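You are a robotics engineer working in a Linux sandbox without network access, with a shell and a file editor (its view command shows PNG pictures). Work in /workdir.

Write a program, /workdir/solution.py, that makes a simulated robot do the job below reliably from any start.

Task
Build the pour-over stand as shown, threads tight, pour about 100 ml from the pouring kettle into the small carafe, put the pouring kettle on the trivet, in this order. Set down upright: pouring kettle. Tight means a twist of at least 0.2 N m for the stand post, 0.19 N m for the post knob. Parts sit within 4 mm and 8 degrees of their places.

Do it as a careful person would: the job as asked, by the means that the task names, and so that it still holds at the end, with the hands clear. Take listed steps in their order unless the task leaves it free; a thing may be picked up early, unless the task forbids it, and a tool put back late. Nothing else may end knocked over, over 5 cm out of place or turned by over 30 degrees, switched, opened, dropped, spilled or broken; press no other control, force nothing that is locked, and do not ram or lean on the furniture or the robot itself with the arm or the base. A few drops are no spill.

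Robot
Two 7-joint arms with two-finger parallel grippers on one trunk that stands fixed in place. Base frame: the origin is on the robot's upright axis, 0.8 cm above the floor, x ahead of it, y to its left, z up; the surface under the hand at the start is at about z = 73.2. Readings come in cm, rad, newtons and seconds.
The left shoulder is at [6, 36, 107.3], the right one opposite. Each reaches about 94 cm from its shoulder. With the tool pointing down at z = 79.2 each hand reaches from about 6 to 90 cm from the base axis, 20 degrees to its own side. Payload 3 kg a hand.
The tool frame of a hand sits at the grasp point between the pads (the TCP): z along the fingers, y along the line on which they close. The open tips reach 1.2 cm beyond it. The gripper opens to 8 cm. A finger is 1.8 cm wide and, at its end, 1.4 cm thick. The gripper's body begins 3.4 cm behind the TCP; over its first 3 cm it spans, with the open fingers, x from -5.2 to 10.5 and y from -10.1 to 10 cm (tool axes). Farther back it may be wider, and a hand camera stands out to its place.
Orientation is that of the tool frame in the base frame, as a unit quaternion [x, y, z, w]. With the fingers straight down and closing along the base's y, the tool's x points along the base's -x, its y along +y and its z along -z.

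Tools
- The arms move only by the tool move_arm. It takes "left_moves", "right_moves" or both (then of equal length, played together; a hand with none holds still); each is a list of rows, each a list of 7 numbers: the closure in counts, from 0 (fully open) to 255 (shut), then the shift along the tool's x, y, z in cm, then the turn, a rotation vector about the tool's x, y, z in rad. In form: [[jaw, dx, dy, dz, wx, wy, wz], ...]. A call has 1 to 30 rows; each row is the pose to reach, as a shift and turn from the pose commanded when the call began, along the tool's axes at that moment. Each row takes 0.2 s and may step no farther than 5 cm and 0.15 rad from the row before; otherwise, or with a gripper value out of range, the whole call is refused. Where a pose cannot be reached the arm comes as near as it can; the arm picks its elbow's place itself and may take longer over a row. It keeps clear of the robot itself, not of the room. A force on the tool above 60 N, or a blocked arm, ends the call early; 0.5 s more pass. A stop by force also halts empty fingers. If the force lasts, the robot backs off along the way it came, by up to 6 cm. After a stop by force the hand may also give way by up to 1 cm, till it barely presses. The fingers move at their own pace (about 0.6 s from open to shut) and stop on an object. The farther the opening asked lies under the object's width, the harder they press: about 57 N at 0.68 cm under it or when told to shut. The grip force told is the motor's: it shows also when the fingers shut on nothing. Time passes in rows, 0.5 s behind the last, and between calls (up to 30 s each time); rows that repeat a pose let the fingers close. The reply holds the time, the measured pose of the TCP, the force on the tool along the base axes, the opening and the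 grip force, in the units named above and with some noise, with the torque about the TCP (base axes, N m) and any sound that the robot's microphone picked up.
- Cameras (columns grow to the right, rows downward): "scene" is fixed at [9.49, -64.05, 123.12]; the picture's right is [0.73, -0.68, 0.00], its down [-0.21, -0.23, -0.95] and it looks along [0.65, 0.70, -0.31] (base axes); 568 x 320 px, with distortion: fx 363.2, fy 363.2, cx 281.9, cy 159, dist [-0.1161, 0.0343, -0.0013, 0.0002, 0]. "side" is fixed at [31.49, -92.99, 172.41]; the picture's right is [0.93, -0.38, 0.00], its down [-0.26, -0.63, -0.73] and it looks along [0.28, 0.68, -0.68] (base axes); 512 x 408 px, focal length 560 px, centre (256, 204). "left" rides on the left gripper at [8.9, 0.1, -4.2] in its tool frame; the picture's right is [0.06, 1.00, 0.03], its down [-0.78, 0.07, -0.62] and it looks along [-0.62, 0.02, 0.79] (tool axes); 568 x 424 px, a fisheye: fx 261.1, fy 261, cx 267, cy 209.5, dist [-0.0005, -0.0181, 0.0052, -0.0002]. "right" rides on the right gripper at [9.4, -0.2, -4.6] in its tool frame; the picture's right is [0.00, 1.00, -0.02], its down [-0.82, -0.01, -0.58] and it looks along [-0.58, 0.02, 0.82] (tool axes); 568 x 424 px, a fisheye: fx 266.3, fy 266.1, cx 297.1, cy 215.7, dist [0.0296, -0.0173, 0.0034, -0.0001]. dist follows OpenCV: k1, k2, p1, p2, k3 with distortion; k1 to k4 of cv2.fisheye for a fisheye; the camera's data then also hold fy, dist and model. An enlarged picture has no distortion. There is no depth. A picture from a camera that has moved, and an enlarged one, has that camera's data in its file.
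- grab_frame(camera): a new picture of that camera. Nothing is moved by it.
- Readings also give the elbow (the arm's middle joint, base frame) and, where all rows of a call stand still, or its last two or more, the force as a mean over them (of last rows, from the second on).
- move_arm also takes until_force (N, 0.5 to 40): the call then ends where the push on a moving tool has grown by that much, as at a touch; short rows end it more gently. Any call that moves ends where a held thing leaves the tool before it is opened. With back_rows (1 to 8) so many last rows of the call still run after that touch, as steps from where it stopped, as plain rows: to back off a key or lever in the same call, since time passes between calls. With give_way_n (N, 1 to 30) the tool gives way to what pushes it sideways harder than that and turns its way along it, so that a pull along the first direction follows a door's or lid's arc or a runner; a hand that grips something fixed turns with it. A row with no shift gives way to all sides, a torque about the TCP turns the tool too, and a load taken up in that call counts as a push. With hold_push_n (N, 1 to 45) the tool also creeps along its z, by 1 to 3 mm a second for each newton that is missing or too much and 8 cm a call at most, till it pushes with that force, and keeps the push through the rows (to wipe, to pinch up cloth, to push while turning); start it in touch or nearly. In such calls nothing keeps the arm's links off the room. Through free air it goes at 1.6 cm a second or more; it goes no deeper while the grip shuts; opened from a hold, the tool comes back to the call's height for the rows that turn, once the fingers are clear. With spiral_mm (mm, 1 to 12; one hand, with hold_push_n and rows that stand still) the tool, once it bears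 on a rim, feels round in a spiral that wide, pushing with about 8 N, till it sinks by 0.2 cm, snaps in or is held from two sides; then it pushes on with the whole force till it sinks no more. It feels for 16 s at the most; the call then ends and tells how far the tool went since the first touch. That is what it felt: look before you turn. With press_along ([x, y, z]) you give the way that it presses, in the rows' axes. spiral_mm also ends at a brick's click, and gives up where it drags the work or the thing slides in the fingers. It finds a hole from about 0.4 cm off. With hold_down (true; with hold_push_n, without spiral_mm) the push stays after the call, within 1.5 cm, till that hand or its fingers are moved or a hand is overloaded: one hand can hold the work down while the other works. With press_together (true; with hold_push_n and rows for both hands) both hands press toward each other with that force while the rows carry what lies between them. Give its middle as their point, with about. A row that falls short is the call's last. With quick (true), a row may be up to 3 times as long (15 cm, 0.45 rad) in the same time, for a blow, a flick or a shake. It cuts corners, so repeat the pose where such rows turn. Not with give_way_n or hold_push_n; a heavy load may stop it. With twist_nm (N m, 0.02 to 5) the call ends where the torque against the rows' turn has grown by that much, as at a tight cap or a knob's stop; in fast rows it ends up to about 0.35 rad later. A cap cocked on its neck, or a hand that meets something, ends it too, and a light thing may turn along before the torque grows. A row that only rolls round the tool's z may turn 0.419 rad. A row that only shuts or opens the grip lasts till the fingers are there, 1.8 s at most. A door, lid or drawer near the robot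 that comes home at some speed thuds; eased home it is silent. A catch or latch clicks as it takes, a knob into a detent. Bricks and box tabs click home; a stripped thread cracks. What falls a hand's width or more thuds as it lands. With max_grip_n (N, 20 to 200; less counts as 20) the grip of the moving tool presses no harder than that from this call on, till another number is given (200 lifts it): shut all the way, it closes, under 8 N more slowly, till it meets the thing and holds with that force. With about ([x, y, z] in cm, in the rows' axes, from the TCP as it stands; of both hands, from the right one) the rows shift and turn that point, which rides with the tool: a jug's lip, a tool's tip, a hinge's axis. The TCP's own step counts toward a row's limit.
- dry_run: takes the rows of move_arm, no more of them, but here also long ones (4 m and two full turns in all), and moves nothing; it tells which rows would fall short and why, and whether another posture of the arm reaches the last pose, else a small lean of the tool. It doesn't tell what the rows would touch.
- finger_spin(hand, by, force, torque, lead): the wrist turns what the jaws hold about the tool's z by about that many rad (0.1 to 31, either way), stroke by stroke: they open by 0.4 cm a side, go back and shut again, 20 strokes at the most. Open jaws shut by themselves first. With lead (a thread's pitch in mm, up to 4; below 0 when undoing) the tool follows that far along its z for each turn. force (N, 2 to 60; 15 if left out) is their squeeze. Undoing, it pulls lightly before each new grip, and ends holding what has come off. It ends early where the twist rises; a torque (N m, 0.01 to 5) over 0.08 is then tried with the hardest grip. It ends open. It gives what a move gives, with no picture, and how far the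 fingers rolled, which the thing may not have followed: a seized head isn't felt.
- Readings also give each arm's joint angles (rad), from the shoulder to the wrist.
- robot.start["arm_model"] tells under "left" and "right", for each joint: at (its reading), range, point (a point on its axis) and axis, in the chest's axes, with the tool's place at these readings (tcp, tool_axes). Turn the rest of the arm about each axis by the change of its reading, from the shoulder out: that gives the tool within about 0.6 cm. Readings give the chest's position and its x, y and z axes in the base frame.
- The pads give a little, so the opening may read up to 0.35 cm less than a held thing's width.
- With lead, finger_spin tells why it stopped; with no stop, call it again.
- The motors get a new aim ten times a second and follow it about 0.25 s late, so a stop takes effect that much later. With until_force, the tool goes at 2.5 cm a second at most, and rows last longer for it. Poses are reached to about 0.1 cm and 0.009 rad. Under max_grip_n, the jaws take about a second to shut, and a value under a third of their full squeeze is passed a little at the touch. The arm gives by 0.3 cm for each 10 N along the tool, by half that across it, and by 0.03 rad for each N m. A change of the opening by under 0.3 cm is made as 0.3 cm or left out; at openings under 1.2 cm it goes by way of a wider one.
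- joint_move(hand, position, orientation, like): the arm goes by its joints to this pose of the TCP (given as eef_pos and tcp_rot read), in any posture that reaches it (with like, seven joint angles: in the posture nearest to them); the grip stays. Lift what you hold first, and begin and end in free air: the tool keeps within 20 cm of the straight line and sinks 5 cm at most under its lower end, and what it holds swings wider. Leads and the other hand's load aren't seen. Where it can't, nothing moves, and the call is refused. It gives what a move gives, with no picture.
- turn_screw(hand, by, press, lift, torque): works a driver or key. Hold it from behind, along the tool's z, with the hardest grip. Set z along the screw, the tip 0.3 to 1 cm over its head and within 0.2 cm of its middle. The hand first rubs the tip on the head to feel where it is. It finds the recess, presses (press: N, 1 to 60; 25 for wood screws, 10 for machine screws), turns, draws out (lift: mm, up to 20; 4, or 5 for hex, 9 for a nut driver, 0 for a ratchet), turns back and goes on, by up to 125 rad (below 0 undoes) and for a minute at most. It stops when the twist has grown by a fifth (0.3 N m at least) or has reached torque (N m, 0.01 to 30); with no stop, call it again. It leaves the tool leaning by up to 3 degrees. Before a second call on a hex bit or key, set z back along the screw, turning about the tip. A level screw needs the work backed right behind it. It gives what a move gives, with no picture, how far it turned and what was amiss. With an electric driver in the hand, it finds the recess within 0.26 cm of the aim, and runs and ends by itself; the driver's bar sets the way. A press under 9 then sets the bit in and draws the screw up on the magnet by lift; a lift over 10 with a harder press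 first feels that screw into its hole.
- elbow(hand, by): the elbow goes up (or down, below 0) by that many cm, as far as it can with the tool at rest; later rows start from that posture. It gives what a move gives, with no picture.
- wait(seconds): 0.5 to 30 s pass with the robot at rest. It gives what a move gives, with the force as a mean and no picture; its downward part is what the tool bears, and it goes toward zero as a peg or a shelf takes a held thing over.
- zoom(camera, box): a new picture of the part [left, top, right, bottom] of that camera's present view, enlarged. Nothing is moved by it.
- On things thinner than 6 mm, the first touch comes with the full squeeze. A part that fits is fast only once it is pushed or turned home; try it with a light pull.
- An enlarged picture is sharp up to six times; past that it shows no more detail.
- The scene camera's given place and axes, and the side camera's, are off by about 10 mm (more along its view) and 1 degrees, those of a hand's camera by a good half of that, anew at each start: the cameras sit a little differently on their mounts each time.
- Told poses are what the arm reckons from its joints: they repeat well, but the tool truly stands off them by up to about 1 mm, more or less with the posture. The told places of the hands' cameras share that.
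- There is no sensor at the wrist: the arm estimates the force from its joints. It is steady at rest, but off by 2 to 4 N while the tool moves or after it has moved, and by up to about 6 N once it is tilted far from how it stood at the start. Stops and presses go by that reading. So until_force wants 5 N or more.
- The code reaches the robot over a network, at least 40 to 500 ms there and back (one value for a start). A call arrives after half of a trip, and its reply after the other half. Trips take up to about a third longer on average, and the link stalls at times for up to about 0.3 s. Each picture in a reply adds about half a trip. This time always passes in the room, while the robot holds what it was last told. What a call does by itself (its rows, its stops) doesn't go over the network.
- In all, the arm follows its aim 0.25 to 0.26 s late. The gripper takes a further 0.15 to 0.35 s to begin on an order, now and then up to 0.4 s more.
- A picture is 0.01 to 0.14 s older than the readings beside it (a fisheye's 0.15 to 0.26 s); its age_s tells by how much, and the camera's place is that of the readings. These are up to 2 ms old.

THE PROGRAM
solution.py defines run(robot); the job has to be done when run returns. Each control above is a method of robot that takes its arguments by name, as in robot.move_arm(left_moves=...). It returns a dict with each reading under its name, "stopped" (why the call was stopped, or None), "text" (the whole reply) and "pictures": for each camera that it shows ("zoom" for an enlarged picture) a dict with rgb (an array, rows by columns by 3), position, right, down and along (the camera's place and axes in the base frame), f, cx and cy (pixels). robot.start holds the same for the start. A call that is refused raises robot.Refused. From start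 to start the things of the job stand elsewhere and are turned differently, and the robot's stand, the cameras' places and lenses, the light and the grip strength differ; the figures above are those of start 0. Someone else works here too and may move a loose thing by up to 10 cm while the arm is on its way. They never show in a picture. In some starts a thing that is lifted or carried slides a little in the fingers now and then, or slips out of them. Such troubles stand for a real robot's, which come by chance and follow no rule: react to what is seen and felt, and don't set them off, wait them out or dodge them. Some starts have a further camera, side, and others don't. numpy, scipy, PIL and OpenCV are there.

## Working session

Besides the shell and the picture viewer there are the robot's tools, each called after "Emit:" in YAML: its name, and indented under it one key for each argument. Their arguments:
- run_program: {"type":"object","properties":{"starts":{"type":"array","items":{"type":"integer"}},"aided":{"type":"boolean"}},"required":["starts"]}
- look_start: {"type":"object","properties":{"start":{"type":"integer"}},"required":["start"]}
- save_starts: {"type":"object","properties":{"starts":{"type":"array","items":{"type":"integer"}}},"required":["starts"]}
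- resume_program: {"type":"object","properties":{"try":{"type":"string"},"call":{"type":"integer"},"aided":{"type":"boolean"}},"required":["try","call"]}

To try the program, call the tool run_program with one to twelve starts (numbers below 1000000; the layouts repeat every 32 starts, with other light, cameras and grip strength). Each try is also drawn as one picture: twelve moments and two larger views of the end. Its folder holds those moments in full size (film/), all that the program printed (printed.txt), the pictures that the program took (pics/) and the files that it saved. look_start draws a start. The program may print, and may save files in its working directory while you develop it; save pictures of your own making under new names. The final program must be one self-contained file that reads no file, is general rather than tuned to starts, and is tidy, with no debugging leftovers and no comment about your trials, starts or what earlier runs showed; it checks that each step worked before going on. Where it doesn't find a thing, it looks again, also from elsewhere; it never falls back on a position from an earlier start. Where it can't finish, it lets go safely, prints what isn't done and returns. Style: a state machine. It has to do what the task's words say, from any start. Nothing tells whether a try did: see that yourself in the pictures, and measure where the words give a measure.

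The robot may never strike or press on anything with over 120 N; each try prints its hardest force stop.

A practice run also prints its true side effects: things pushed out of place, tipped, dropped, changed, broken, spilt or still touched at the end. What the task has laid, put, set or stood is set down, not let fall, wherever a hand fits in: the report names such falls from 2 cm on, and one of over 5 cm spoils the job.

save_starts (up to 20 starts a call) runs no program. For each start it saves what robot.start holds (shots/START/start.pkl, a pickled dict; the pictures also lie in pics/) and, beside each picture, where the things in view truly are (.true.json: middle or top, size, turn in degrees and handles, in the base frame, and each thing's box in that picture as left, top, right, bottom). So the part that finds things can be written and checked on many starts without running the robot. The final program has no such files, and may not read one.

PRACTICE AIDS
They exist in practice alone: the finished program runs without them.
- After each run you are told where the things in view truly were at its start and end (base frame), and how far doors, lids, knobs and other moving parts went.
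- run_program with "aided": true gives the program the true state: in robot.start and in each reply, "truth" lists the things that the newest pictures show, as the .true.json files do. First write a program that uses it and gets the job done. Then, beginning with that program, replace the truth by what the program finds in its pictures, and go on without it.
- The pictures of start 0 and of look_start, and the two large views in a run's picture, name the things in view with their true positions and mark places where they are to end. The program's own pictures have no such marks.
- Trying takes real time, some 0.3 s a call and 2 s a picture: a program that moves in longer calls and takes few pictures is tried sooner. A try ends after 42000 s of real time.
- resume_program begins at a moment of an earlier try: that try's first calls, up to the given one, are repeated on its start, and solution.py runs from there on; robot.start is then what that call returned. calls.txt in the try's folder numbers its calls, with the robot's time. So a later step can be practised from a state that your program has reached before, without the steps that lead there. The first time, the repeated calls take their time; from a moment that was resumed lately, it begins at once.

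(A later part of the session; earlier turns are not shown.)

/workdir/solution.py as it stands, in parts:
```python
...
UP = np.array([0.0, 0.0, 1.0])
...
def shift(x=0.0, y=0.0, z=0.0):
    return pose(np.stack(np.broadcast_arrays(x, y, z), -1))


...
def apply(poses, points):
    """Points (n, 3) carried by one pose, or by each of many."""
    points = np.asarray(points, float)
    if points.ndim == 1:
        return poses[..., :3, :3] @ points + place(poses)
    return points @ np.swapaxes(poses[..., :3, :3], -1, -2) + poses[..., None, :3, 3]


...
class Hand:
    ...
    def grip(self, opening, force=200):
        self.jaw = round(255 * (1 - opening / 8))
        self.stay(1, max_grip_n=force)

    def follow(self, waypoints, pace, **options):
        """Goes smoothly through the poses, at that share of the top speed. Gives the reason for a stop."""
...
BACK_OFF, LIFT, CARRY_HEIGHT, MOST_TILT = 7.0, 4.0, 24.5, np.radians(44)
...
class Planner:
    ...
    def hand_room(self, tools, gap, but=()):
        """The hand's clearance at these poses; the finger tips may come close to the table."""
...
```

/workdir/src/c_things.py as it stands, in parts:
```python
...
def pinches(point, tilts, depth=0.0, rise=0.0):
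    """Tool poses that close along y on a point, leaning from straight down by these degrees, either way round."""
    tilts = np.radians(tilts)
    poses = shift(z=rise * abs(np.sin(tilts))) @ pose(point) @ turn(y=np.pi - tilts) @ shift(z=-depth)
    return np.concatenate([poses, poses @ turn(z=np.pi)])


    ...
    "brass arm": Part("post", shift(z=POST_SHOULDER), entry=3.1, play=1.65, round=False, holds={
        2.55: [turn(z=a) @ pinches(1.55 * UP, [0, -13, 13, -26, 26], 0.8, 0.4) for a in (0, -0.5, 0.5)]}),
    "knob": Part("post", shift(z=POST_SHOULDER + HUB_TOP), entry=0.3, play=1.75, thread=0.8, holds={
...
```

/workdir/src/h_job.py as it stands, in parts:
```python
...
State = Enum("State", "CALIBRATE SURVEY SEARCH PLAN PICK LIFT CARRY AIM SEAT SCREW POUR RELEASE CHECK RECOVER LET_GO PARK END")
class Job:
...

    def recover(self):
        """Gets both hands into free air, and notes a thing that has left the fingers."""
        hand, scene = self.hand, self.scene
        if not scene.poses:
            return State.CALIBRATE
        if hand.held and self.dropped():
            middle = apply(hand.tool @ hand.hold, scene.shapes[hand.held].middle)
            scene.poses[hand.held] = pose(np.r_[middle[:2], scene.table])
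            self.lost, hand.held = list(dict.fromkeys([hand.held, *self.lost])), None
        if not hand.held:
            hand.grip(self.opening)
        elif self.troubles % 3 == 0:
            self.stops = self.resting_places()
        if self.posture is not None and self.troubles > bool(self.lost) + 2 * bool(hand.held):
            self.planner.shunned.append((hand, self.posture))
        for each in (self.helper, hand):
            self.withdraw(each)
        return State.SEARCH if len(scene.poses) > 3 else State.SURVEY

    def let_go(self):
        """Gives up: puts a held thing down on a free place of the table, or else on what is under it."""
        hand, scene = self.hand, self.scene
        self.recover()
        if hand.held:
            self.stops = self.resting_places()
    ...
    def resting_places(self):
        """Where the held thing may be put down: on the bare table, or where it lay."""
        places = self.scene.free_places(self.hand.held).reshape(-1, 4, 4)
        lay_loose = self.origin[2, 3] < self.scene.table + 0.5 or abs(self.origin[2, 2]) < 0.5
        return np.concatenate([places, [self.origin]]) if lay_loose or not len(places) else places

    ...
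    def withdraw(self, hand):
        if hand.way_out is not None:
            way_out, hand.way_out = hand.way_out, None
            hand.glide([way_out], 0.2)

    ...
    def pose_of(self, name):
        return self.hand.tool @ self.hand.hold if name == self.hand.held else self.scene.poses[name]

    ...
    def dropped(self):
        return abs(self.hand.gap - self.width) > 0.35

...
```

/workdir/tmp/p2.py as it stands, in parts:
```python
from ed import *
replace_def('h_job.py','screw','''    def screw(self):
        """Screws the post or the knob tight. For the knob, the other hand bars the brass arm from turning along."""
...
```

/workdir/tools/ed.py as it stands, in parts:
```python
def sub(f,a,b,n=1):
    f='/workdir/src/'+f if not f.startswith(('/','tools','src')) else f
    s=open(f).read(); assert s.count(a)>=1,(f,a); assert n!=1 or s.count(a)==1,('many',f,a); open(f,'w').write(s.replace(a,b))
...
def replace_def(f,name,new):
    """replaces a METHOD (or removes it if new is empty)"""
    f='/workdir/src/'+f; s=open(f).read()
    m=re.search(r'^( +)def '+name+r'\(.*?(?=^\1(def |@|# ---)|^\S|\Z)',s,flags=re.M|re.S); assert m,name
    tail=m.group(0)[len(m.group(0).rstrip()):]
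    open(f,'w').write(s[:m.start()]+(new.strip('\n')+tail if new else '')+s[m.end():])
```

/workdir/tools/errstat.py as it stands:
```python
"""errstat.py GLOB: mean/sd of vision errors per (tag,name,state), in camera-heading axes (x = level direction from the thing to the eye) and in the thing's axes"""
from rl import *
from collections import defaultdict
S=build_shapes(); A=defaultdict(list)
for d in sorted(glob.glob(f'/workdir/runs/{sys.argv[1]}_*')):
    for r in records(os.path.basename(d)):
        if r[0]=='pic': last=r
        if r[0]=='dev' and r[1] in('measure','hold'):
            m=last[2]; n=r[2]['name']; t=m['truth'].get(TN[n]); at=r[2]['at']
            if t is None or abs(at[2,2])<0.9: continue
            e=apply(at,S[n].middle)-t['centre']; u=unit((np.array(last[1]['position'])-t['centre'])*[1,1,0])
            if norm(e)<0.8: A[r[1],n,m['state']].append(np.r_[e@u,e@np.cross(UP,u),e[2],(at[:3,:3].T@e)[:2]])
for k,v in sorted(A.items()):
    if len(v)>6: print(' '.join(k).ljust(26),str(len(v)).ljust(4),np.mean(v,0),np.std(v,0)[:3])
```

```bash
cd /workdir && cat src/g_planner.py
```

```text
from f_scene import *


# ---------------------------------------------------------------- planning

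BACK_OFF, LIFT, CARRY_HEIGHT, MOST_TILT = 7.0, 4.0, 24.5, np.radians(44)
HARD = 5.0
SPOUT_TIP = np.array([SPOUT[-1][0], 0, SPOUT[-1][1]])


def strain(clearance, slack):
    """The cost of working with this much room (cm) and joint slack (rad); infinite where there is too little."""
    clearance, slack = np.minimum(clearance, 3) - 0.15, np.minimum(slack, 0.6) - 0.03
    return np.where((clearance > 0) & (slack > 0), 1 / (abs(clearance) + 0.1) + 0.25 / (abs(slack) + 0.02), np.inf)


def rise_over(name):
    """How high above its seat a thing is brought before it is set in."""
    return PARTS[name].thread + PARTS[name].entry + 3.2


class Errand(NamedTuple):
    """Which hand takes which thing and how; stops are the poses in which it may be put down, if not at its seat."""
    cost: float
    name: str
    hand: Hand
    grasp: np.ndarray
    width: float
    posture: np.ndarray
    stops: np.ndarray


class Planner:
    """Chooses grasps, postures, viewpoints and ways that keep clear of everything."""

    def __init__(self, scene, hands, coming=()):
        self.scene, self.hands, self.coming = scene, hands, coming
        self.shunned, self.chance = [], np.random.default_rng(0)

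    def within(self, scene):
        return Planner(scene, self.hands)

    def other(self, hand):
        return self.hands[hand is self.hands[0]]

    def hand_room(self, tools, gap, but=()):
        """The hand's clearance at these poses; the finger tips may come close to the table."""
        balls = hand_balls(gap)
        height = tools[:, 2, :3] @ balls[:, :3].T + tools[:, 2, 3:] - balls[:, 3] - self.scene.table
        height[:, :-len(PALM)] += 1.5 * (height[:, :-len(PALM)] > 0.2)
        room = height.min(1)
        above = np.flatnonzero(room > 0)
        for some in np.split(above, range(200, len(above), 200)):
            room[some] = np.minimum(room[some], self.scene.clearance(apply(tools[some], balls[:, :3]), balls[:, 3], but))
        return room

    def load_room(self, name, poses, but=()):
        hull = self.scene.shapes[name].hull
        points = apply(poses, hull[thin_out(hull, 1.6)])
        return np.minimum(points[..., 2].min(1) - self.scene.table, self.scene.clearance(points, 0.3, [name, *but]))

    def other_room(self, hand, middles, radii):
        """For each set of balls, the distance from the other arm and what it holds, now and in its coming postures."""
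        other = self.other(hand)
        postures = np.array([other.q, *self.coming])
        theirs, sizes = other.chain.bulk(postures)
        if other.held:
            hull = self.scene.shapes[other.held].hull
            load = apply(other.chain.forward(postures)[0] @ other.hold, hull[thin_out(hull, 6)])
            theirs, sizes = np.concatenate([theirs, load], 1), np.r_[sizes, np.ones(load.shape[1])]
        return np.min([(norm(middles[:, :, None] - balls) - radii[:, None] - sizes).min((1, 2)) for balls in theirs], 0)

    def arm_room(self, hand, q, alone=False):
        """The arm's clearance from the room, from the robot's body and, unless it is alone, from the other arm."""
        middles, radii = hand.chain.bulk(q)
        arm, size = middles[:, :len(FOREARM) + 3], radii[:len(FOREARM) + 3] + 0.5
        room = np.min([self.scene.clearance(arm, size), (arm[..., 2] - size).min(1) - self.scene.table,
                       (box_distance(middles[:, 2:], [-20, -44, 0], [15, 44, 118]) - radii[2:]).min(1)], 0)
        return room if alone else np.minimum(room, self.other_room(hand, middles, radii) / 2)

    def reach(self, hand, tools, gap, but=(), rise=0.0, back=0.0, alone=True, leeway=0.0):
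        """Costs and postures (tools, tries) of being at these poses, with a way up and a way back from each.
        The leeway is how much of the margin round the arm and hand may be used up."""
        legs = [shift(z=up * share) @ tools @ shift(z=-out * share)
                for up, out in ((rise, 0), (0, back)) if up or out for share in (0.4, 1)]
        room = np.full(len(tools), np.inf)
        for leg in [tools, *legs]:
            room[room > 0.15] = np.minimum(room[room > 0.15], self.hand_room(leg[room > 0.15], gap, but) + leeway)
        near = (room > 0.15) & (norm(apply(tools, [0, 0, -21]) - hand.chain.points[0]) < 82)
        cost, postures = np.full((len(tools), 6), np.inf), np.zeros((len(tools), 6, 7))
        if near.any():
            postures[near], slack = hand.chain.solve(tools[near])
            i, k = np.nonzero(slack > 0.03)
            i, slack = np.flatnonzero(near)[i], slack[i, k]
            if len(i):
                q = postures[i, k]
                arm_room = self.arm_room(hand, q, alone)
                for leg in legs[1::2]:
                    then, its_slack = hand.chain.track(q, leg[i], 5)
                    slack, arm_room = np.minimum(slack, its_slack), np.minimum(arm_room, self.arm_room(hand, then, alone))
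                twist = 0.15 * abs(q[:, [2, 4]]).sum(1) + 0.03 * norm(q - hand.q)
                cost[i, k] = strain(np.minimum(room[i], arm_room + leeway), slack) + twist
        return cost, postures

    def dislike(self, name):
        """What each grasp of a thing costs against the best one; infinite where the open hand would touch the thing."""
        part = PARTS[name]
        balls = np.array([hand_balls(opening) for opening in part.openings])
        room = (self.scene.shapes[name].distance(apply(part.grasps, balls[..., :3])) - balls[..., 3]).min(1)
        cost = 1.2 * norm(part.grasps[:, :3, 2] - part.grasps[0, :3, 2])
        if name == "kettle":  # its weight turns the handle between pads that close across the kettle's plane
            cost = (9 + 12 * len(self.shunned)) * part.grasps[:, 1, 1] ** 2 * part.for_seat
        return np.where(room > -0.2, cost, np.inf)

    def handle(self, hand, name, poses, grasps, placing, leeway=0.0):
        """Costs and postures (grasps, poses, tries) of taking a thing up from these poses, or of setting it down there."""
        part = PARTS[name]
        tools = (poses @ grasps[:, None]).reshape(-1, 4, 4)
        but, rise = ([name, part.parent], rise_over(name)) if placing else ([name], LIFT)
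        cost, postures = self.reach(hand, tools, part.openings.max(), but, rise, BACK_OFF, leeway=leeway)
        return cost.reshape(len(grasps), len(poses), 6), postures.reshape(len(grasps), len(poses), 6, 7)

    def pouring(self, yaws, tilt):
        """The kettle's poses at this tilt, with the spout's tip near the dripper's middle and the spout 1 cm off its rim."""
        tilted = shift(-0.7) @ turn(y=tilt) @ pose(-SPOUT_TIP)
        points = apply(tilted, self.scene.shapes["kettle"].surface[::5])
        outside = np.maximum(norm(points[:, :2]) - self.scene.shapes["dripper"].high[0], 0)
        height = np.max(np.sqrt(1 - outside[outside < 1] ** 2) - points[outside < 1, 2], initial=2.0)
        return pose(place(self.scene.seat("dripper")) + UP * (DRIPPER_TOP + height)) @ turn(z=yaws) @ tilted

    def level_ways(self, hand, postures, starts, grasps, goals, pour, extra=0.0):
        """The best way to carry the kettle upright from one of the starts to one of the goals, and to pour or let go.
        Gives its cost, the numbers of its start and goal, and the tool's poses up to a place over the goal."""
        s, g, long_way = (v.ravel() for v in np.mgrid[:len(starts), :len(goals), :2])
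        swing = wrap(yaw_of(goals[g]) - yaw_of(starts[s]))
        swing -= 2 * np.pi * np.sign(swing) * long_way
        s, g, swing = s[abs(swing) < 4.5], g[abs(swing) < 4.5], swing[abs(swing) < 4.5]
        first = shift(z=np.maximum(self.scene.table + LIFT - starts[s, 2, 3], 0)) @ starts[s] @ grasps[s]
        last = shift(z=0.0 if pour else LIFT) @ goals[g] @ grasps[s]
        high = [shift(z=self.scene.table + CARRY_HEIGHT - (end @ inverse(grasps[s]))[:, 2, 3]) @ end for end in (first, last)]
        high = [pose(unit((hand.chain.points[0] - place(top)) * [1, 1, 0]) * abs(top - end)[:, 2, 3:] * 0.25) @ top
                for top, end in zip(high, (first, last))]
        unturned = pose(place(high[1])) @ turn(z=-swing) @ pose(rotation=high[1][:, :3, :3])
        way = [blend(first, high[0], share) for share in np.linspace(0, 1, 5)]
        for share in np.linspace(0, 1, 13)[1:]:
            between = blend(high[0], unturned, share)
            way.append(pose(place(between)) @ turn(z=swing * share) @ pose(rotation=between[:, :3, :3]))
        way += [blend(high[1], last, share) for share in np.linspace(0, 1, 5)[1:]]
        if pour:
            tail = [self.pouring(yaw_of(goals[g]), tilt) @ grasps[s] for tilt in np.linspace(0, MOST_TILT, 6)[1:]]
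        else:
            tail = [goals[g] @ grasps[s] @ shift(z=-BACK_OFF * share) for share in (0, 0.5, 1)]
        tools = np.stack(way + tail, 1)
        q, slack = np.tile(postures[s, None], (1, tools.shape[1], 1)), np.ones(len(s))
        for k in range(tools.shape[1]):
            live = slack > 0.03
            if live.any():
                q[live, k], now = hand.chain.track(q[live, k - 1], tools[live, k], 3)
                slack[live] = np.minimum(slack[live], now)
        effort = 0.08 * norm(np.diff(q, axis=1)).sum(1) + np.broadcast_to(extra, (len(starts), len(goals)))[s, g]
        hope, best = strain(3, slack) + effort, (np.inf, 0, 0, None)
        for i in np.argsort(hope)[:250]:
            if hope[i] + 0.3 < best[0]:
                loads = tools[i] @ inverse(grasps[s[i]])
                room = min(self.hand_room(tools[i], PARTS["kettle"].openings.max(), ["kettle"]).min(),
                           self.load_room("kettle", loads[:len(way) - 4 * pour]).min(), self.arm_room(hand, q[i], True).min(),
                           self.load_room("kettle", loads, ["dripper"]).min() if pour else 3)
                if (cost := strain(room, slack[i]) + effort[i]) < best[0]:
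                    best = cost, s[i], g[i], tools[i, :len(way)]
        return best

    def goals(self, name, pour):
        """The poses in which a thing may be brought to its place."""
        if pour:
            return self.pouring(np.arange(24) * np.pi / 12, 0.0)
        return shift(z=PARTS[name].thread) @ self.scene.seat(name) @ all_round(1 if name == "brass arm" else 24)

    def taking(self, name):
        """Costs and postures (hands, grasps, turns, tries) of taking a thing up from where it is."""
        poses = self.scene.poses[name] @ all_round(24 if PARTS[name].round else 1)
        cost, postures = map(np.array, zip(*(self.handle(hand, name, poses, PARTS[name].grasps, False) for hand in self.hands)))
        for hand, posture in self.shunned:
            cost[self.hands.index(hand)] += 3.0 * (norm(postures[self.hands.index(hand)] - posture) < 0.6)
        caught = self.load_room(name, shift(z=[2.5, 4, 5.5, 7]) @ poses[0], self.scene.built).min() < 0.3
        return cost + self.dislike(name)[:, None, None] + HARD * caught, postures

    def setting(self, name, places, final):
        """The costs (hands, grasps, places) of setting a thing down, in the best of each place's turns."""
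        usable = PARTS[name].for_seat | (not final)
        cost = np.full((2, len(usable), len(places)), np.inf)
        for its_cost, hand in zip(cost, self.hands):
            tries = self.handle(hand, name, places.reshape(-1, 4, 4), PARTS[name].grasps[usable], final)[0]
            its_cost[usable] = tries.reshape(usable.sum(), *places.shape[:2], 6).min((2, 3))
        return cost

    def transfers(self, name, taking, places, extra, final, pour=False):
        """For each hand, the cheapest errand that brings a thing to one of the places, which have these extra costs."""
        part, at, errands = PARTS[name], self.scene.poses[name], []
        setting = [None] * 2 if name == "kettle" else self.setting(name, places, final)
        for hand, cost, postures, then in zip(self.hands, *taking, setting):
            cost = np.where((part.for_seat | (not final))[:, None, None], cost, np.inf)
            if not np.isfinite(cost).any() or not len(places):
                continue
            if name == "kettle":
                g, t, k = np.unravel_index(np.argsort(cost, None), cost.shape)
                unlike = np.sort(np.unique(np.c_[g, np.round(postures[g, t, k] / 2)], axis=0, return_index=True)[1])
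                g, t, k = (v[unlike][np.isfinite(cost[g, t, k][unlike])][:20] for v in (g, t, k))
                total, i, goal, _ = self.level_ways(hand, postures[g, t, k], np.tile(at, (len(g), 1, 1)), part.grasps[g],
                                                    places[:, 0], pour, cost[g, t, k, None] + extra)
                g, t, k = g[i], t[i], k[i]
            else:
                totals = cost[..., None] + (then + extra)[:, None, None]
                total, (g, t, k, goal) = totals.min(), np.unravel_index(totals.argmin(), totals.shape)
            grasp = all_round(cost.shape[1])[t] @ part.grasps[g]
            errands.append(Errand(total, name, hand, grasp, part.widths[g], postures[g, t, k], None if final else places[goal]))
        return errands

    def errands(self, name, pour=False, aside=False, away_from=None):
        """Ways to bring a thing to its seat, or to a place on the table from where that will be easier."""
        later, taking = self.within(self.scene.foreseen(name)), self.taking(name)
        goals = later.goals(name, pour)[:, None]
        errands = [] if aside else self.transfers(name, taking, goals, 0.0, True, pour)
        if np.isfinite(taking[0]).any() and all(errand.cost > 8 for errand in errands) and not later.scene.is_seated(name):
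            places = self.scene.free_places(name)
            there, finish = later.setting(name, places, False), later.setting(name, goals[::3], True).min(2)
            for _ in range(2):
                onward = (there + (self.dislike(name) + finish)[..., None]).min((0, 1)) + 3
                finish = np.minimum(finish, (there + onward).min(2, initial=np.inf))
            if away_from:
                hull = apply(self.scene.poses[away_from], self.scene.shapes[away_from].hull)
                onward += 20 * ramp(norm(place(places[:, :1]) - hull).min(1), 18, 8) ** 2
            errands += self.transfers(name, taking, places, onward, False)
        return [errand for errand in errands if np.isfinite(errand.cost)]

    def hardship(self, name, scene):
        return self.within(scene).taking(name)[0].min()

    def next_errand(self, name, pour):
        """What to do next for this thing's step. A thing that the stand would shut in, or one in the way, is set aside first."""
        scene = self.scene
        loose = [other for other in PARTS if other not in scene.built and other != "kettle"]

        def shut_in(other):
            bare = scene.without(*(each for each in loose if each != other))
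            then = self.hardship(other, bare.foreseen(other))
            return then > HARD and self.hardship(other, bare) < then - 2

        for wanted in [other for other in loose if other != name and shut_in(other)] + [name]:
            errands, hardship = self.errands(wanted, pour, wanted != name), self.hardship(wanted, scene)
            if hardship > HARD and not scene.is_seated(wanted):
                others = [other for other in loose if other != wanted]
                for group in [*combinations(others, 1), *combinations(others, 2)]:
                    if self.hardship(wanted, scene.without(*group)) < hardship - 2:
                        if asides := sum((self.errands(other, False, True, wanted) for other in group), []):
                            errands = asides
                            break
            if errands:
                self.last_cost = min(errand.cost for errand in errands)  # DEV
                return min(errands, key=lambda errand: errand.cost)
        raise Trouble(f"no way was found to take the {name}", name)

    def cheapest(self, cost, postures, tools, purpose):
        if not np.isfinite(cost).any():
            raise Trouble(f"no way was found to {purpose}")
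        i, k = np.unravel_index(cost.argmin(), cost.shape)
        self.last_cost = cost[i, k]  # DEV
        return tools[i], postures[i, k]

    def detour(self, hand, cost, postures):
        """An extra cost for each possible posture to which the straight way is barred."""
        extra, possible = np.zeros(cost.shape), np.isfinite(cost)
        if possible.any():
            room = [self.arm_room(hand, hand.q + (postures[possible] - hand.q) * share) for share in (0.3, 0.5, 0.7, 0.85)]
            extra[possible] = 2 * ramp(np.min(room, 0), 4, -2)
        return extra

    def viewpoint(self, hand, target, distances, slopes, earlier=(), subject=()):
        """A tool pose and posture from which the camera sees the target freely, away from the earlier eyes."""
        far, slope, bearing, roll = (v.ravel() for v in np.meshgrid(
            distances, np.radians(slopes), np.arange(18) * np.pi / 9, np.arange(4) * np.pi / 2))
        gaze = slanting(bearing, slope)
        eyes = target - gaze * far[:, None]
        tools = frame(eyes, gaze, UP) @ turn(z=roll) @ turn(y=0.4) @ pose(-place(hand.camera.mount))
        cost, postures = self.reach(hand, tools, 8, alone=False)
        lines = target + (eyes - target)[:, None] * np.linspace(0.15, 0.8, 14)[:, None]
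        sight = np.minimum(self.scene.clearance(lines, 0, subject), self.other_room(hand, lines, np.zeros(1)) + 2)
        cost += 3 * ramp(sight, 4.5, 1)[:, None]
        for eye in earlier:
            cost += 2 * ramp(norm(unit(eye - target) + gaze), 0.6, 0)[:, None]
        return self.cheapest(cost + self.detour(hand, cost, postures), postures, tools, "look at the work")

    def level_view(self, hand, yaw):
        """The pose and posture in which a hand watches the carafe while the other one pours."""
        pourer = self.other(hand)
        coming = [pourer.q]
        for tilt in np.linspace(0, MOST_TILT + 0.1, 4)[1:]:
            coming.append(pourer.chain.track(coming[-1][None], self.pouring([yaw], tilt) @ inverse(pourer.hold))[0][0])
        middle = place(self.scene.poses["carafe"]) + 4 * UP
        return Planner(self.scene, self.hands, coming[2:]).viewpoint(hand, middle, [27, 36], [17, 25], (), self.scene.built[:3])

    def backstop(self, hand):
        """A pose in which shut fingers bar the brass arm's ring from turning, clear of the other hand as it spins."""
        bearing, slope, roll = (np.radians(v.ravel()) for v in np.meshgrid(range(75, 136, 15), [3, 15, 27], range(-90, 91, 30)))
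        tools, ahead = frame(0 * UP, slanting(bearing, slope), -UP) @ turn(z=roll), heading(bearing)
        corners = apply(tools, [(x, y, 1.2) for x in (-0.7, 0.7) for y in (-1.3, 1.3)])
        tools = self.scene.seat("brass arm") @ pose(
            [SPAN, 0, 0.3] - ahead * (3.4 + np.sum(corners * ahead[:, None], -1).max(1))[:, None]
            - UP * corners[..., 2].mean(1)[:, None] * 0.5) @ tools
        balls = np.r_[PALM, HAND_BULK[:3]]
        middles = apply(inverse(self.other(hand).tool) @ tools, balls[:, :3])
        swept = (np.maximum(norm(middles[..., :2]) - 11.2, middles[..., 2] + 2.2) - balls[:, 3]).min(1)
        cost, postures = self.reach(hand, tools, 0, ["brass arm"], back=BACK_OFF, alone=False)
        cost += (strain(swept + 1, 1) + abs(bearing - 1.77) + 0.5 * abs(roll))[:, None] + self.detour(hand, cost, postures)
        return self.cheapest(cost, postures, tools, "steady the brass arm")

    def route(self, hand, goal):
        """Postures that lead to the goal posture by straight moves of the joints, through free air."""
        chain, ends = hand.chain, np.array([hand.q, goal])
        tools = chain.forward(ends)[0]
        inward = unit(([25, 0, 0] + 0.5 * chain.points[0] - place(tools)) * [1, 1, 0])
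        nodes = [ends, [(turned, -0.3, 0, 1.8, 0, 1.5, ends[:, 6].mean()) for turned in (-0.5, 0, 0.5)]]
        for offset in (UP + 0.1 * inward, UP + inward, 0.3 * UP + inward, 0.5 * UP - tools[:, :3, 2]):
            q = ends
            for far in (6, 13, 20, 28):
                q, slack = chain.track(q, pose(unit(offset) * far) @ tools, 5)
                nodes.append(q[slack > 0.03])
        nodes.append(np.linspace(*ends, 60) + self.chance.normal(0, 0.4, (60, 7)))
        nodes = np.concatenate(nodes)

        def room(q):
            poses = chain.forward(q)[0]
            least = np.minimum(self.hand_room(poses, hand.gap), self.arm_room(hand, q))
            return np.minimum(least, self.load_room(hand.held, poses @ hand.hold)) if hand.held else least

        def risk(a, b):
            length = abs(a - b) @ [70, 70, 50, 55, 25, 25, 12] + 1e-6
            q = a + (b - a) * np.linspace(0, 1, int(length / 3) + 3)[:, None]
            if room(q[2::4]).min() < -1:
                return np.inf
            free, low = room(q), ramp(chain.forward(q)[0][:, 2, 3] - self.scene.table, 16, 8)
            if free.min() < min(1.0, free[0] - 0.1, free[-1] - 0.1):
                return np.inf
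            return length * np.mean(0.12 * np.maximum(3.5 - free, 0) ** 2 + 0.1 * low)

        nodes = nodes[(room(nodes) > 1.0) & (chain.slack(nodes) > 0.03) | (np.arange(len(nodes)) < 2)]
        cost, known = 1.2 + 2 * norm(nodes[:, None] - nodes), set()
        while True:
            before = csgraph.dijkstra(cost, indices=0, return_predecessors=True)[1]
            if before[1] < 0:
                raise Trouble(f"no free way was found for the {hand.side} arm")
            path = [1]
            while path[0]:
                path.insert(0, before[path[0]])
            unknown = [(a, b) for a, b in zip(path, path[1:]) if (a, b) not in known]
            if not unknown:
                return nodes[path]
            for a, b in unknown:
                cost[a, b] += risk(nodes[a], nodes[b])
                known.add((a, b))
```

```bash
cd /workdir && ls runs | tail -20 && grep -n "60 N\|force on the tool\|above 60" runs/051_start37/calls.txt | head; cat tools/calls.py; cat src/z_dev.py
```

```text
047_start7
047_start8
048_start14
049_start14
050_start0
050_start1
050_start12
050_start14
050_start15
050_start2
050_start4
050_start7
051_start35
051_start37
051_start38
051_start40
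051_start41
051_start42
051_start43
051_start45
"""calls.py RUN first last [full]"""
import sys; sys.path.insert(0,'/workdir/tools')
from sol import *
import glob
run=os.path.basename(glob.glob('/workdir/runs/'+sys.argv[1]+('' if 'start' in sys.argv[1] else '*'))[0]); a,b=int(sys.argv[2]),int(sys.argv[3]); n=0
for r in records(run):
    if r[0]=='snap': n=r[3]
    if r[0]=='call':
        n+=1
        if a<=n<=b:
            name,k,q=r[1:]
            s='left' if 'left' in str(k.get('hand',''))+str(list(k))+str(k.get('camera')) else 'right'
            if 'L' in sys.argv: s='left'
            if 'R' in sys.argv: s='right'
            if 'full' in sys.argv: print(n,name,{x:y for x,y in k.items() if 'moves' not in x},q['text']); continue
            print(n,name,s[0],*[f'{x}={y}' for x,y in k.items() if x in('by','torque','until_force','twist_nm','max_grip_n','spiral_mm')],'t',q.get('time_s'),*[q.get(f'{s}_{x}') for x in ('eef_pos','force','torque','finger_gap')],(q.get('stopped') or '')[:40])
# dev only: recorder, log and resume
import pickle, time, sys, os, traceback
np.set_printoptions(suppress=True, precision=2, linewidth=200)
TN = {'cork pad':'cork pad','carafe':'small carafe','brass arm':'brass arm','dripper':'cone dripper','post':'stand post','knob':'post knob','kettle':'pouring kettle','trivet':'trivet','base':'stand base'}
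class D: log = None; rec = None; job = None; truth = {}; calls = 0; pic = -1; t = 0
def truth_error(name, at):
    t = D.truth.get(TN.get(name))
    return None if t is None else apply(at, D.job.scene.shapes[name].middle) - t['centre']
def dev(tag, **k):
    if D.log is None: return
    pickle.dump(('dev', tag, dict(k), D.pic), D.rec)
    if 'at' in k: k['err'] = truth_error(k['name'], k.pop('at'))
    print('   ', tag, 'p%d' % D.pic, *[f'{n}={np.round(v, 2) if isinstance(v, (float, np.ndarray, list)) else v}'.replace('name=', '') for n, v in k.items() if v is not None], file=D.log, flush=True)
class Recorder:
    def __init__(s, robot): s.robot, s.start, s.Refused = robot, robot.start, robot.Refused
    def __getattr__(s, name):
        def call(**k):
            try: r = getattr(s.robot, name)(**k)
            except s.Refused as e: print('    REFUSED', name, e, file=D.log, flush=True); raise
            D.calls += 1; t0 = D.t; D.t = r.get('time_s', D.t); q = {a: b for a, b in r.items() if a != 'pictures'}
            for c, p in (r.get('pictures') or {}).items():
                D.pic += 1; D.truth = {t['name']: t for t in r.get('truth') or [] if 'centre' in t}
                h = D.job.hands[k['camera'] == 'right']; j = D.job
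                pickle.dump(('pic', dict(p, rgb=cv2.imencode('.png', p['rgb'])[1]), dict(side=h.side, gap=h.gap, told=h.camera.told, mount=h.camera.mount, state=j.state.name, step=j.todo[:1], poses=dict(j.scene.poses), built=list(j.scene.built), held=j.hand.held, hold=j.hand.hold, tool=j.hand.tool, truth=D.truth), D.pic), D.rec)
            pickle.dump(('call', name, k, q), D.rec); D.rec.flush()
            odd = {a: b for a, b in q.items() if 'out of reach' in a or 'stops so far' in a or 'sound' in a or 'heard' in a or a == 'fingers rolled'}
            if name == 'joint_move':
                e = abs(np.array(r[k['hand'] + '_joint angles']) - k['like']).max()
                if e > 0.25: odd['posture off'] = round(e, 2)
            if odd or (r.get('stopped') and 'as much as was asked' not in r['stopped'] and 'torque grew' not in r['stopped']): print('    !', name, k.get('by', ''), (r.get('stopped') or '')[:130], odd, file=D.log, flush=True)
            return r
        return call
def snapshot(job):
    return dict(job={k: v for k, v in vars(job).items() if k not in ('robot', 'scene', 'hands', 'planner', 'finger_pictures', 'hand', 'shunned', 'empty', 'state', 'advance')}, state=job.state.name, hand=job.hands.index(job.hand),
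                scene={k: v for k, v in vars(job.scene).items() if k != 'shapes'}, hands=[({k: v for k, v in vars(h).items() if k not in ('robot', 'chain', 'camera', 'reply')}, h.camera.mount, None) for h in job.hands])
def restore(job, s):
    vars(job).update(s['job']); vars(job.scene).update(s['scene']); job.state = State[s['state']]; job.hand = job.hands[s['hand']]
    for h, (v, m, c) in zip(job.hands, s['hands']): vars(h).update(v); h.camera.mount = m
def records(run):
    with open(f'/workdir/runs/{run}/rec.pkl', 'rb') as f:
        while True:
            try: yield pickle.load(f)
            except Exception: return
def run(robot):
    D.log, D.rec = open('log.txt', 'w'), open('rec.pkl', 'wb'); rb = Recorder(robot); snap = None; D.t = robot.start['time_s']
    if D.t > 0:
        for r in [r for run in OPT['resume'].split(',') for r in records(run) if r[0] in ('start', 'snap')]:
            if r[0] == 'start': rb.start = r[1]
            if r[0] == 'snap' and r[1] <= D.t + 0.05 and (snap is None or r[1] > snap[1]): snap = r
    pickle.dump(('start', rb.start), D.rec)
    job = D.job = Job(rb)
    if snap: restore(job, snap[2]); D.calls = snap[3]; [h.note(robot.start) for h in job.hands]
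    advance = job.advance
    def traced():
        pickle.dump(('snap', D.t, snapshot(job), D.calls), D.rec)
        D.bad = getattr(D, 'bad', 0) + (job.state is State.RECOVER)
        if D.bad > int(OPT.get('bad', 5)) or D.t > 1900 or OPT.get('until', '').replace('-', ' ') in (job.state.name, *job.todo[:1]): job.todo = []; return State.END
        print(job.state.name, job.todo[:1], job.hand.side, 'via' * (job.stops is not None), 'call', D.calls, 't', D.t, 'cpu %.0f' % time.process_time(), 'cost %.1f' % getattr(job.planner, 'last_cost', 0), file=D.log, flush=True)
        n = job.troubles; s = advance()
        return s
    job.advance = traced
    class Tee:
        def write(s, t): out.write(t); D.log.write(t)
        def flush(s): out.flush(); D.log.flush()
    out, sys.stdout = sys.stdout, Tee()
    if 'exp' in OPT: exec(open('/workdir/tmp/' + OPT['exp']).read(), globals()); job.run = lambda: exp(job)
    try: job.run(); print('poured %.0f' % job.poured, 'cpu %.0f' % time.process_time())
    except Exception: print(traceback.format_exc()[-900:])
    finally: sys.stdout = out; D.log.close(); D.rec.close()
```

```bash
cd /workdir && grep -n -A14 "^PICK \['brass arm" runs/051_start37/log.txt | cut -c1-200 | head -40; cd tools; python errstat.py '05[01]*' | head -40
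```

```text
154:PICK ['brass arm'] left  call 255 t 535.2 cpu 53 cost 1.7
155-    measure p81 brass arm by=[ 0.02  0.02 -0.  ] like=1.33 err=[-0.04 -0.09 -0.27]
156-    measure p82 brass arm by=[ 0.03 -0.02 -0.  ] like=1.29 err=[ 0.01 -0.1  -0.27]
157-    ! move_arm  stopped in row 11 (left hand): the force on the tool passed its limit at 60 N (the readings are from after the stop); the commande {'stops so far': '1, the hardest at 60 N'}
158-    ! move_arm   {'stops so far': '1, the hardest at 60 N'}
159-LIFT ['brass arm'] left  call 265 t 553.9 cpu 53 cost 1.7
160-    ! move_arm   {'stops so far': '1, the hardest at 60 N'}
161-    hold p83 brass arm by=[ 0.01 -0.   -0.04] rot=[ 0.01 -0.54  0.26] like=1.31 err=[ 0.03 -0.08 -0.22]
162-CARRY ['brass arm'] left  call 267 t 556.6 cpu 54 cost 1.7
163-    ! joint_move   {'stops so far': '1, the hardest at 60 N'}
164-    ! joint_move   {'stops so far': '1, the hardest at 60 N'}
165-    ! move_arm   {'stops so far': '1, the hardest at 60 N'}
166-AIM ['brass arm'] left  call 270 t 563.2 cpu 54 cost 0.8
167-    hold p84 brass arm by=[-0.    0.   -0.03] rot=[ 0.02  5.4  -1.04] like=1.17 err=[-0.05 -0.14 -0.17]
168-    measure p86 base by=[0.04 0.01 0.  ] like=1.41 err=[-0.08 -0.11 -0.27]
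hold brass arm AIM         35   [-0.01  0.01 -0.12  0.02  0.  ] [0.06 0.04 0.06]
hold brass arm LIFT        17   [ 0.01  0.01 -0.12  0.01  0.02] [0.08 0.04 0.09]
hold carafe AIM            44   [-0.03  0.   -0.1  -0.    0.03] [0.07 0.06 0.07]
hold carafe LIFT           17   [-0.06  0.01 -0.11 -0.    0.03] [0.08 0.05 0.06]
hold cork pad AIM          41   [-0.01  0.02 -0.16 -0.02 -0.01] [0.09 0.06 0.1 ]
hold cork pad LIFT         17   [ 0.04  0.01 -0.09  0.01 -0.02] [0.08 0.05 0.06]
hold cork pad SEAT         10   [ 0.01  0.04 -0.14 -0.   -0.05] [0.09 0.09 0.09]
hold dripper AIM           53   [-0.11  0.01 -0.13  0.12 -0.06] [0.08 0.11 0.06]
hold dripper LIFT          21   [-0.15  0.01 -0.14  0.13 -0.06] [0.07 0.1  0.06]
hold kettle AIM            32   [ 0.09 -0.01 -0.07 -0.1  -0.03] [0.09 0.08 0.09]
hold kettle LIFT           16   [ 0.12 -0.01 -0.06 -0.13 -0.03] [0.05 0.09 0.13]
hold kettle PLAN           15   [ 0.11 -0.02 -0.03 -0.11 -0.03] [0.1  0.07 0.11]
hold kettle POUR           165  [ 0.11 -0.05 -0.01 -0.12 -0.03] [0.09 0.09 0.11]
hold knob AIM              46   [-0.02  0.01 -0.12 -0.01 -0.  ] [0.08 0.04 0.06]
hold knob LIFT             19   [-0.02  0.01 -0.12 -0.02 -0.01] [0.1  0.05 0.07]
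hold post AIM              76   [-0.11 -0.   -0.16  0.09 -0.02] [0.1  0.05 0.14]
hold post LIFT             15   [-0.02 -0.01 -0.19  0.02 -0.01] [0.06 0.04 0.1 ]
hold post SEAT             7    [-0.08  0.03 -0.11  0.05  0.01] [0.05 0.03 0.24]
measure base AIM           92   [-0.03  0.02 -0.13  0.03  0.01] [0.07 0.08 0.11]
measure base CHECK         91   [-0.03  0.03 -0.13  0.04  0.01] [0.09 0.08 0.11]
measure base POUR          15   [-0.21  0.08 -0.13  0.13  0.12] [0.13 0.12 0.1 ]
measure base SCREW         424  [-0.05  0.01 -0.13  0.03 -0.01] [0.07 0.06 0.11]
measure brass arm AIM      15   [ 0.04  0.01 -0.04  0.03  0.01] [0.08 0.06 0.11]
measure brass arm PICK     36   [-0.03  0.02 -0.13  0.03  0.01] [0.09 0.05 0.1 ]
measure carafe PICK        34   [-0.05  0.01 -0.14  0.01  0.05] [0.09 0.05 0.08]
measure cork pad AIM       16   [ 0.06  0.04 -0.12  0.03  0.03] [0.08 0.08 0.11]
measure cork pad PICK      36   [ 0.03  0.01 -0.11  0.03 -0.02] [0.08 0.07 0.1 ]
measure dripper PICK       42   [-0.11  0.02 -0.2   0.08 -0.08] [0.09 0.07 0.09]
measure kettle PICK        32   [ 0.03  0.03 -0.22 -0.08 -0.05] [0.09 0.13 0.11]
measure knob PICK          40   [-0.03 -0.   -0.13 -0.01 -0.01] [0.1  0.05 0.1 ]
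measure post AIM           30   [-0.05  0.01 -0.14  0.01 -0.01] [0.06 0.05 0.09]
measure post PICK          32   [-0.04  0.   -0.13  0.01 -0.  ] [0.06 0.06 0.08]
measure trivet AIM         15   [-0.02  0.03 -0.13  0.01  0.04] [0.09 0.07 0.1 ]
measure trivet CHECK       15   [-0.09  0.03 -0.13  0.    0.07] [0.09 0.07 0.1 ]
```

```bash
cd /workdir/tools; python calls.py 051_start37 259 266 L; python calls.py 051_start37 263 264 L full | cut -c1-900
```

```text
259 move_arm l t 544.0 [54.77, 12.55, 83.29] [-1.3, -0.3, -0.4] [0.27, -0.19, 0.27] 4.21 
260 grab_frame l t None None None None None 
261 zoom l t None None None None None 
262 move_arm l until_force=8 t 548.6 [54.8, 12.58, 79.79] [-1.9, 1.1, -1.7] [0.08, -0.14, 0.51] 4.21 
263 zoom l t None None None None None 
264 move_arm l until_force=8 t 552.4 [54.85, 12.48, 76.43] [0.5, -0.2, -1.5] [0.16, 0.36, 0.31] 4.21 stopped in row 11 (left hand): the force
265 move_arm l max_grip_n=200.0 t 553.9 [54.84, 12.48, 76.43] [0.0, 0.2, -0.9] [-0.02, 0.36, 0.3] 2.55 
266 move_arm l t 556.6 [54.89, 12.53, 80.42] [-0.6, 1.2, -4.1] [-0.03, 0.05, 0.15] 2.55 
263 zoom {'camera': 'left', 'box': [166, 202, 312, 347]} 3.34 times; it has an f, cx and cy of its own
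264 move_arm {'until_force': 8} time_s: 552.4
left_eef_pos: [54.85, 12.48, 76.43]
left_tcp_rot: [0.354, 0.935, 0.0, 0.001]
left_force: [0.5, -0.2, -1.5]
left_torque: [0.16, 0.36, 0.31]
left_finger_gap: 4.21
left_grasp_force: 0.0
left_joint angles: [0.372, 0.555, 0.066, 2.211, -0.091, 0.375, -0.209]
left_elbow: [27.82, 26.9, 129.8]
right_eef_pos: [38.83, -56.15, 137.94]
right_tcp_rot: [-0.662, 0.746, -0.07, 0.02]
right_force: [0.1, 0.4, -0.6]
right_torque: [-0.03, 0.06, 0.09]
right_finger_gap: 2.53
right_grasp_force: 0.1
right_joint angles: [-0.55, -0.503, 0.002, 1.805, -0.003, 1.695, -2.0]
right_elbow: [-0.79, -31.79, 138.98]
left joints allow a turn about the tool's z of: [4.014, -2.967]
chest position: [0.03, -0.01, 107.29]
chest axes: [[1.0, 0.0, -0.0001], [0.0, 1.0, 0.0], [0.0001, 0.0, 1.0]]
stops so far: 1, the hardest at 60 N
stopped in row 11 (left hand): the force on the tool passed its limit at 60 N (the readings are from after the stop); the commanded pose is now the measured one
```

```bash
cd /workdir && cp -r src tmp/src_051 && cat > tmp/e1.py <<'EOF'
from ed import *
sub('c_things.py','pinches(1.55 * UP, [0, -13, 13, -26, 26], 0.8, 0.4)','pinches(2.32 * UP, [0, -13, 13, -26, 26], 0.1, 0.6)')
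replace_def('h_job.py','recover','''    def recover(self):
        """Gets both hands into free air, and notes a thing that has left the fingers."""
        hand, scene = self.hand, self.scene
        if not scene.poses:
            return State.CALIBRATE
        if hand.held and self.dropped():
            at = self.pose_of(hand.held)
            fall = apply(at, scene.shapes[hand.held].hull)[:, 2].min() - scene.table
            scene.poses[hand.held] = shift(z=-fall) @ at
            self.lost, hand.held = list(dict.fromkeys([hand.held, *self.lost])), None
            if fall < BACK_OFF and hand.way_out is None:
                hand.way_out = hand.tool @ shift(z=2 - BACK_OFF)
        if not hand.held:
            hand.grip(self.opening)
        elif self.troubles % 3 == 0:
            self.stops = self.resting_places()
        if self.posture is not None and self.troubles > bool(self.lost) + 2 * bool(hand.held):
            self.planner.shunned.append((hand, self.posture))
        for each in (self.helper, hand):
            self.withdraw(each)
        if self.troubles > 1 and hand.tool[2, 3] < scene.table + 20 and self.planner.hand_room(hand.tool[None], hand.gap)[0] < 1:
            hand.follow([shift(z=6) @ hand.tool], 0.1, until_force=8)
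        return State.SEARCH if len(scene.poses) > 3 else State.SURVEY
''')
EOF
PYTHONPATH=tools python tmp/e1.py && python tools/build.py dev; grep -n "def recover" -A5 solution.py | head
```

```text
2083 lines
1834:    def recover(self):
1835-        """Gets both hands into free air, and notes a thing that has left the fingers."""
1836-        hand, scene = self.hand, self.scene
1837-        if not scene.poses:
1838-            return State.CALIBRATE
1839-        if hand.held and self.dropped():
```

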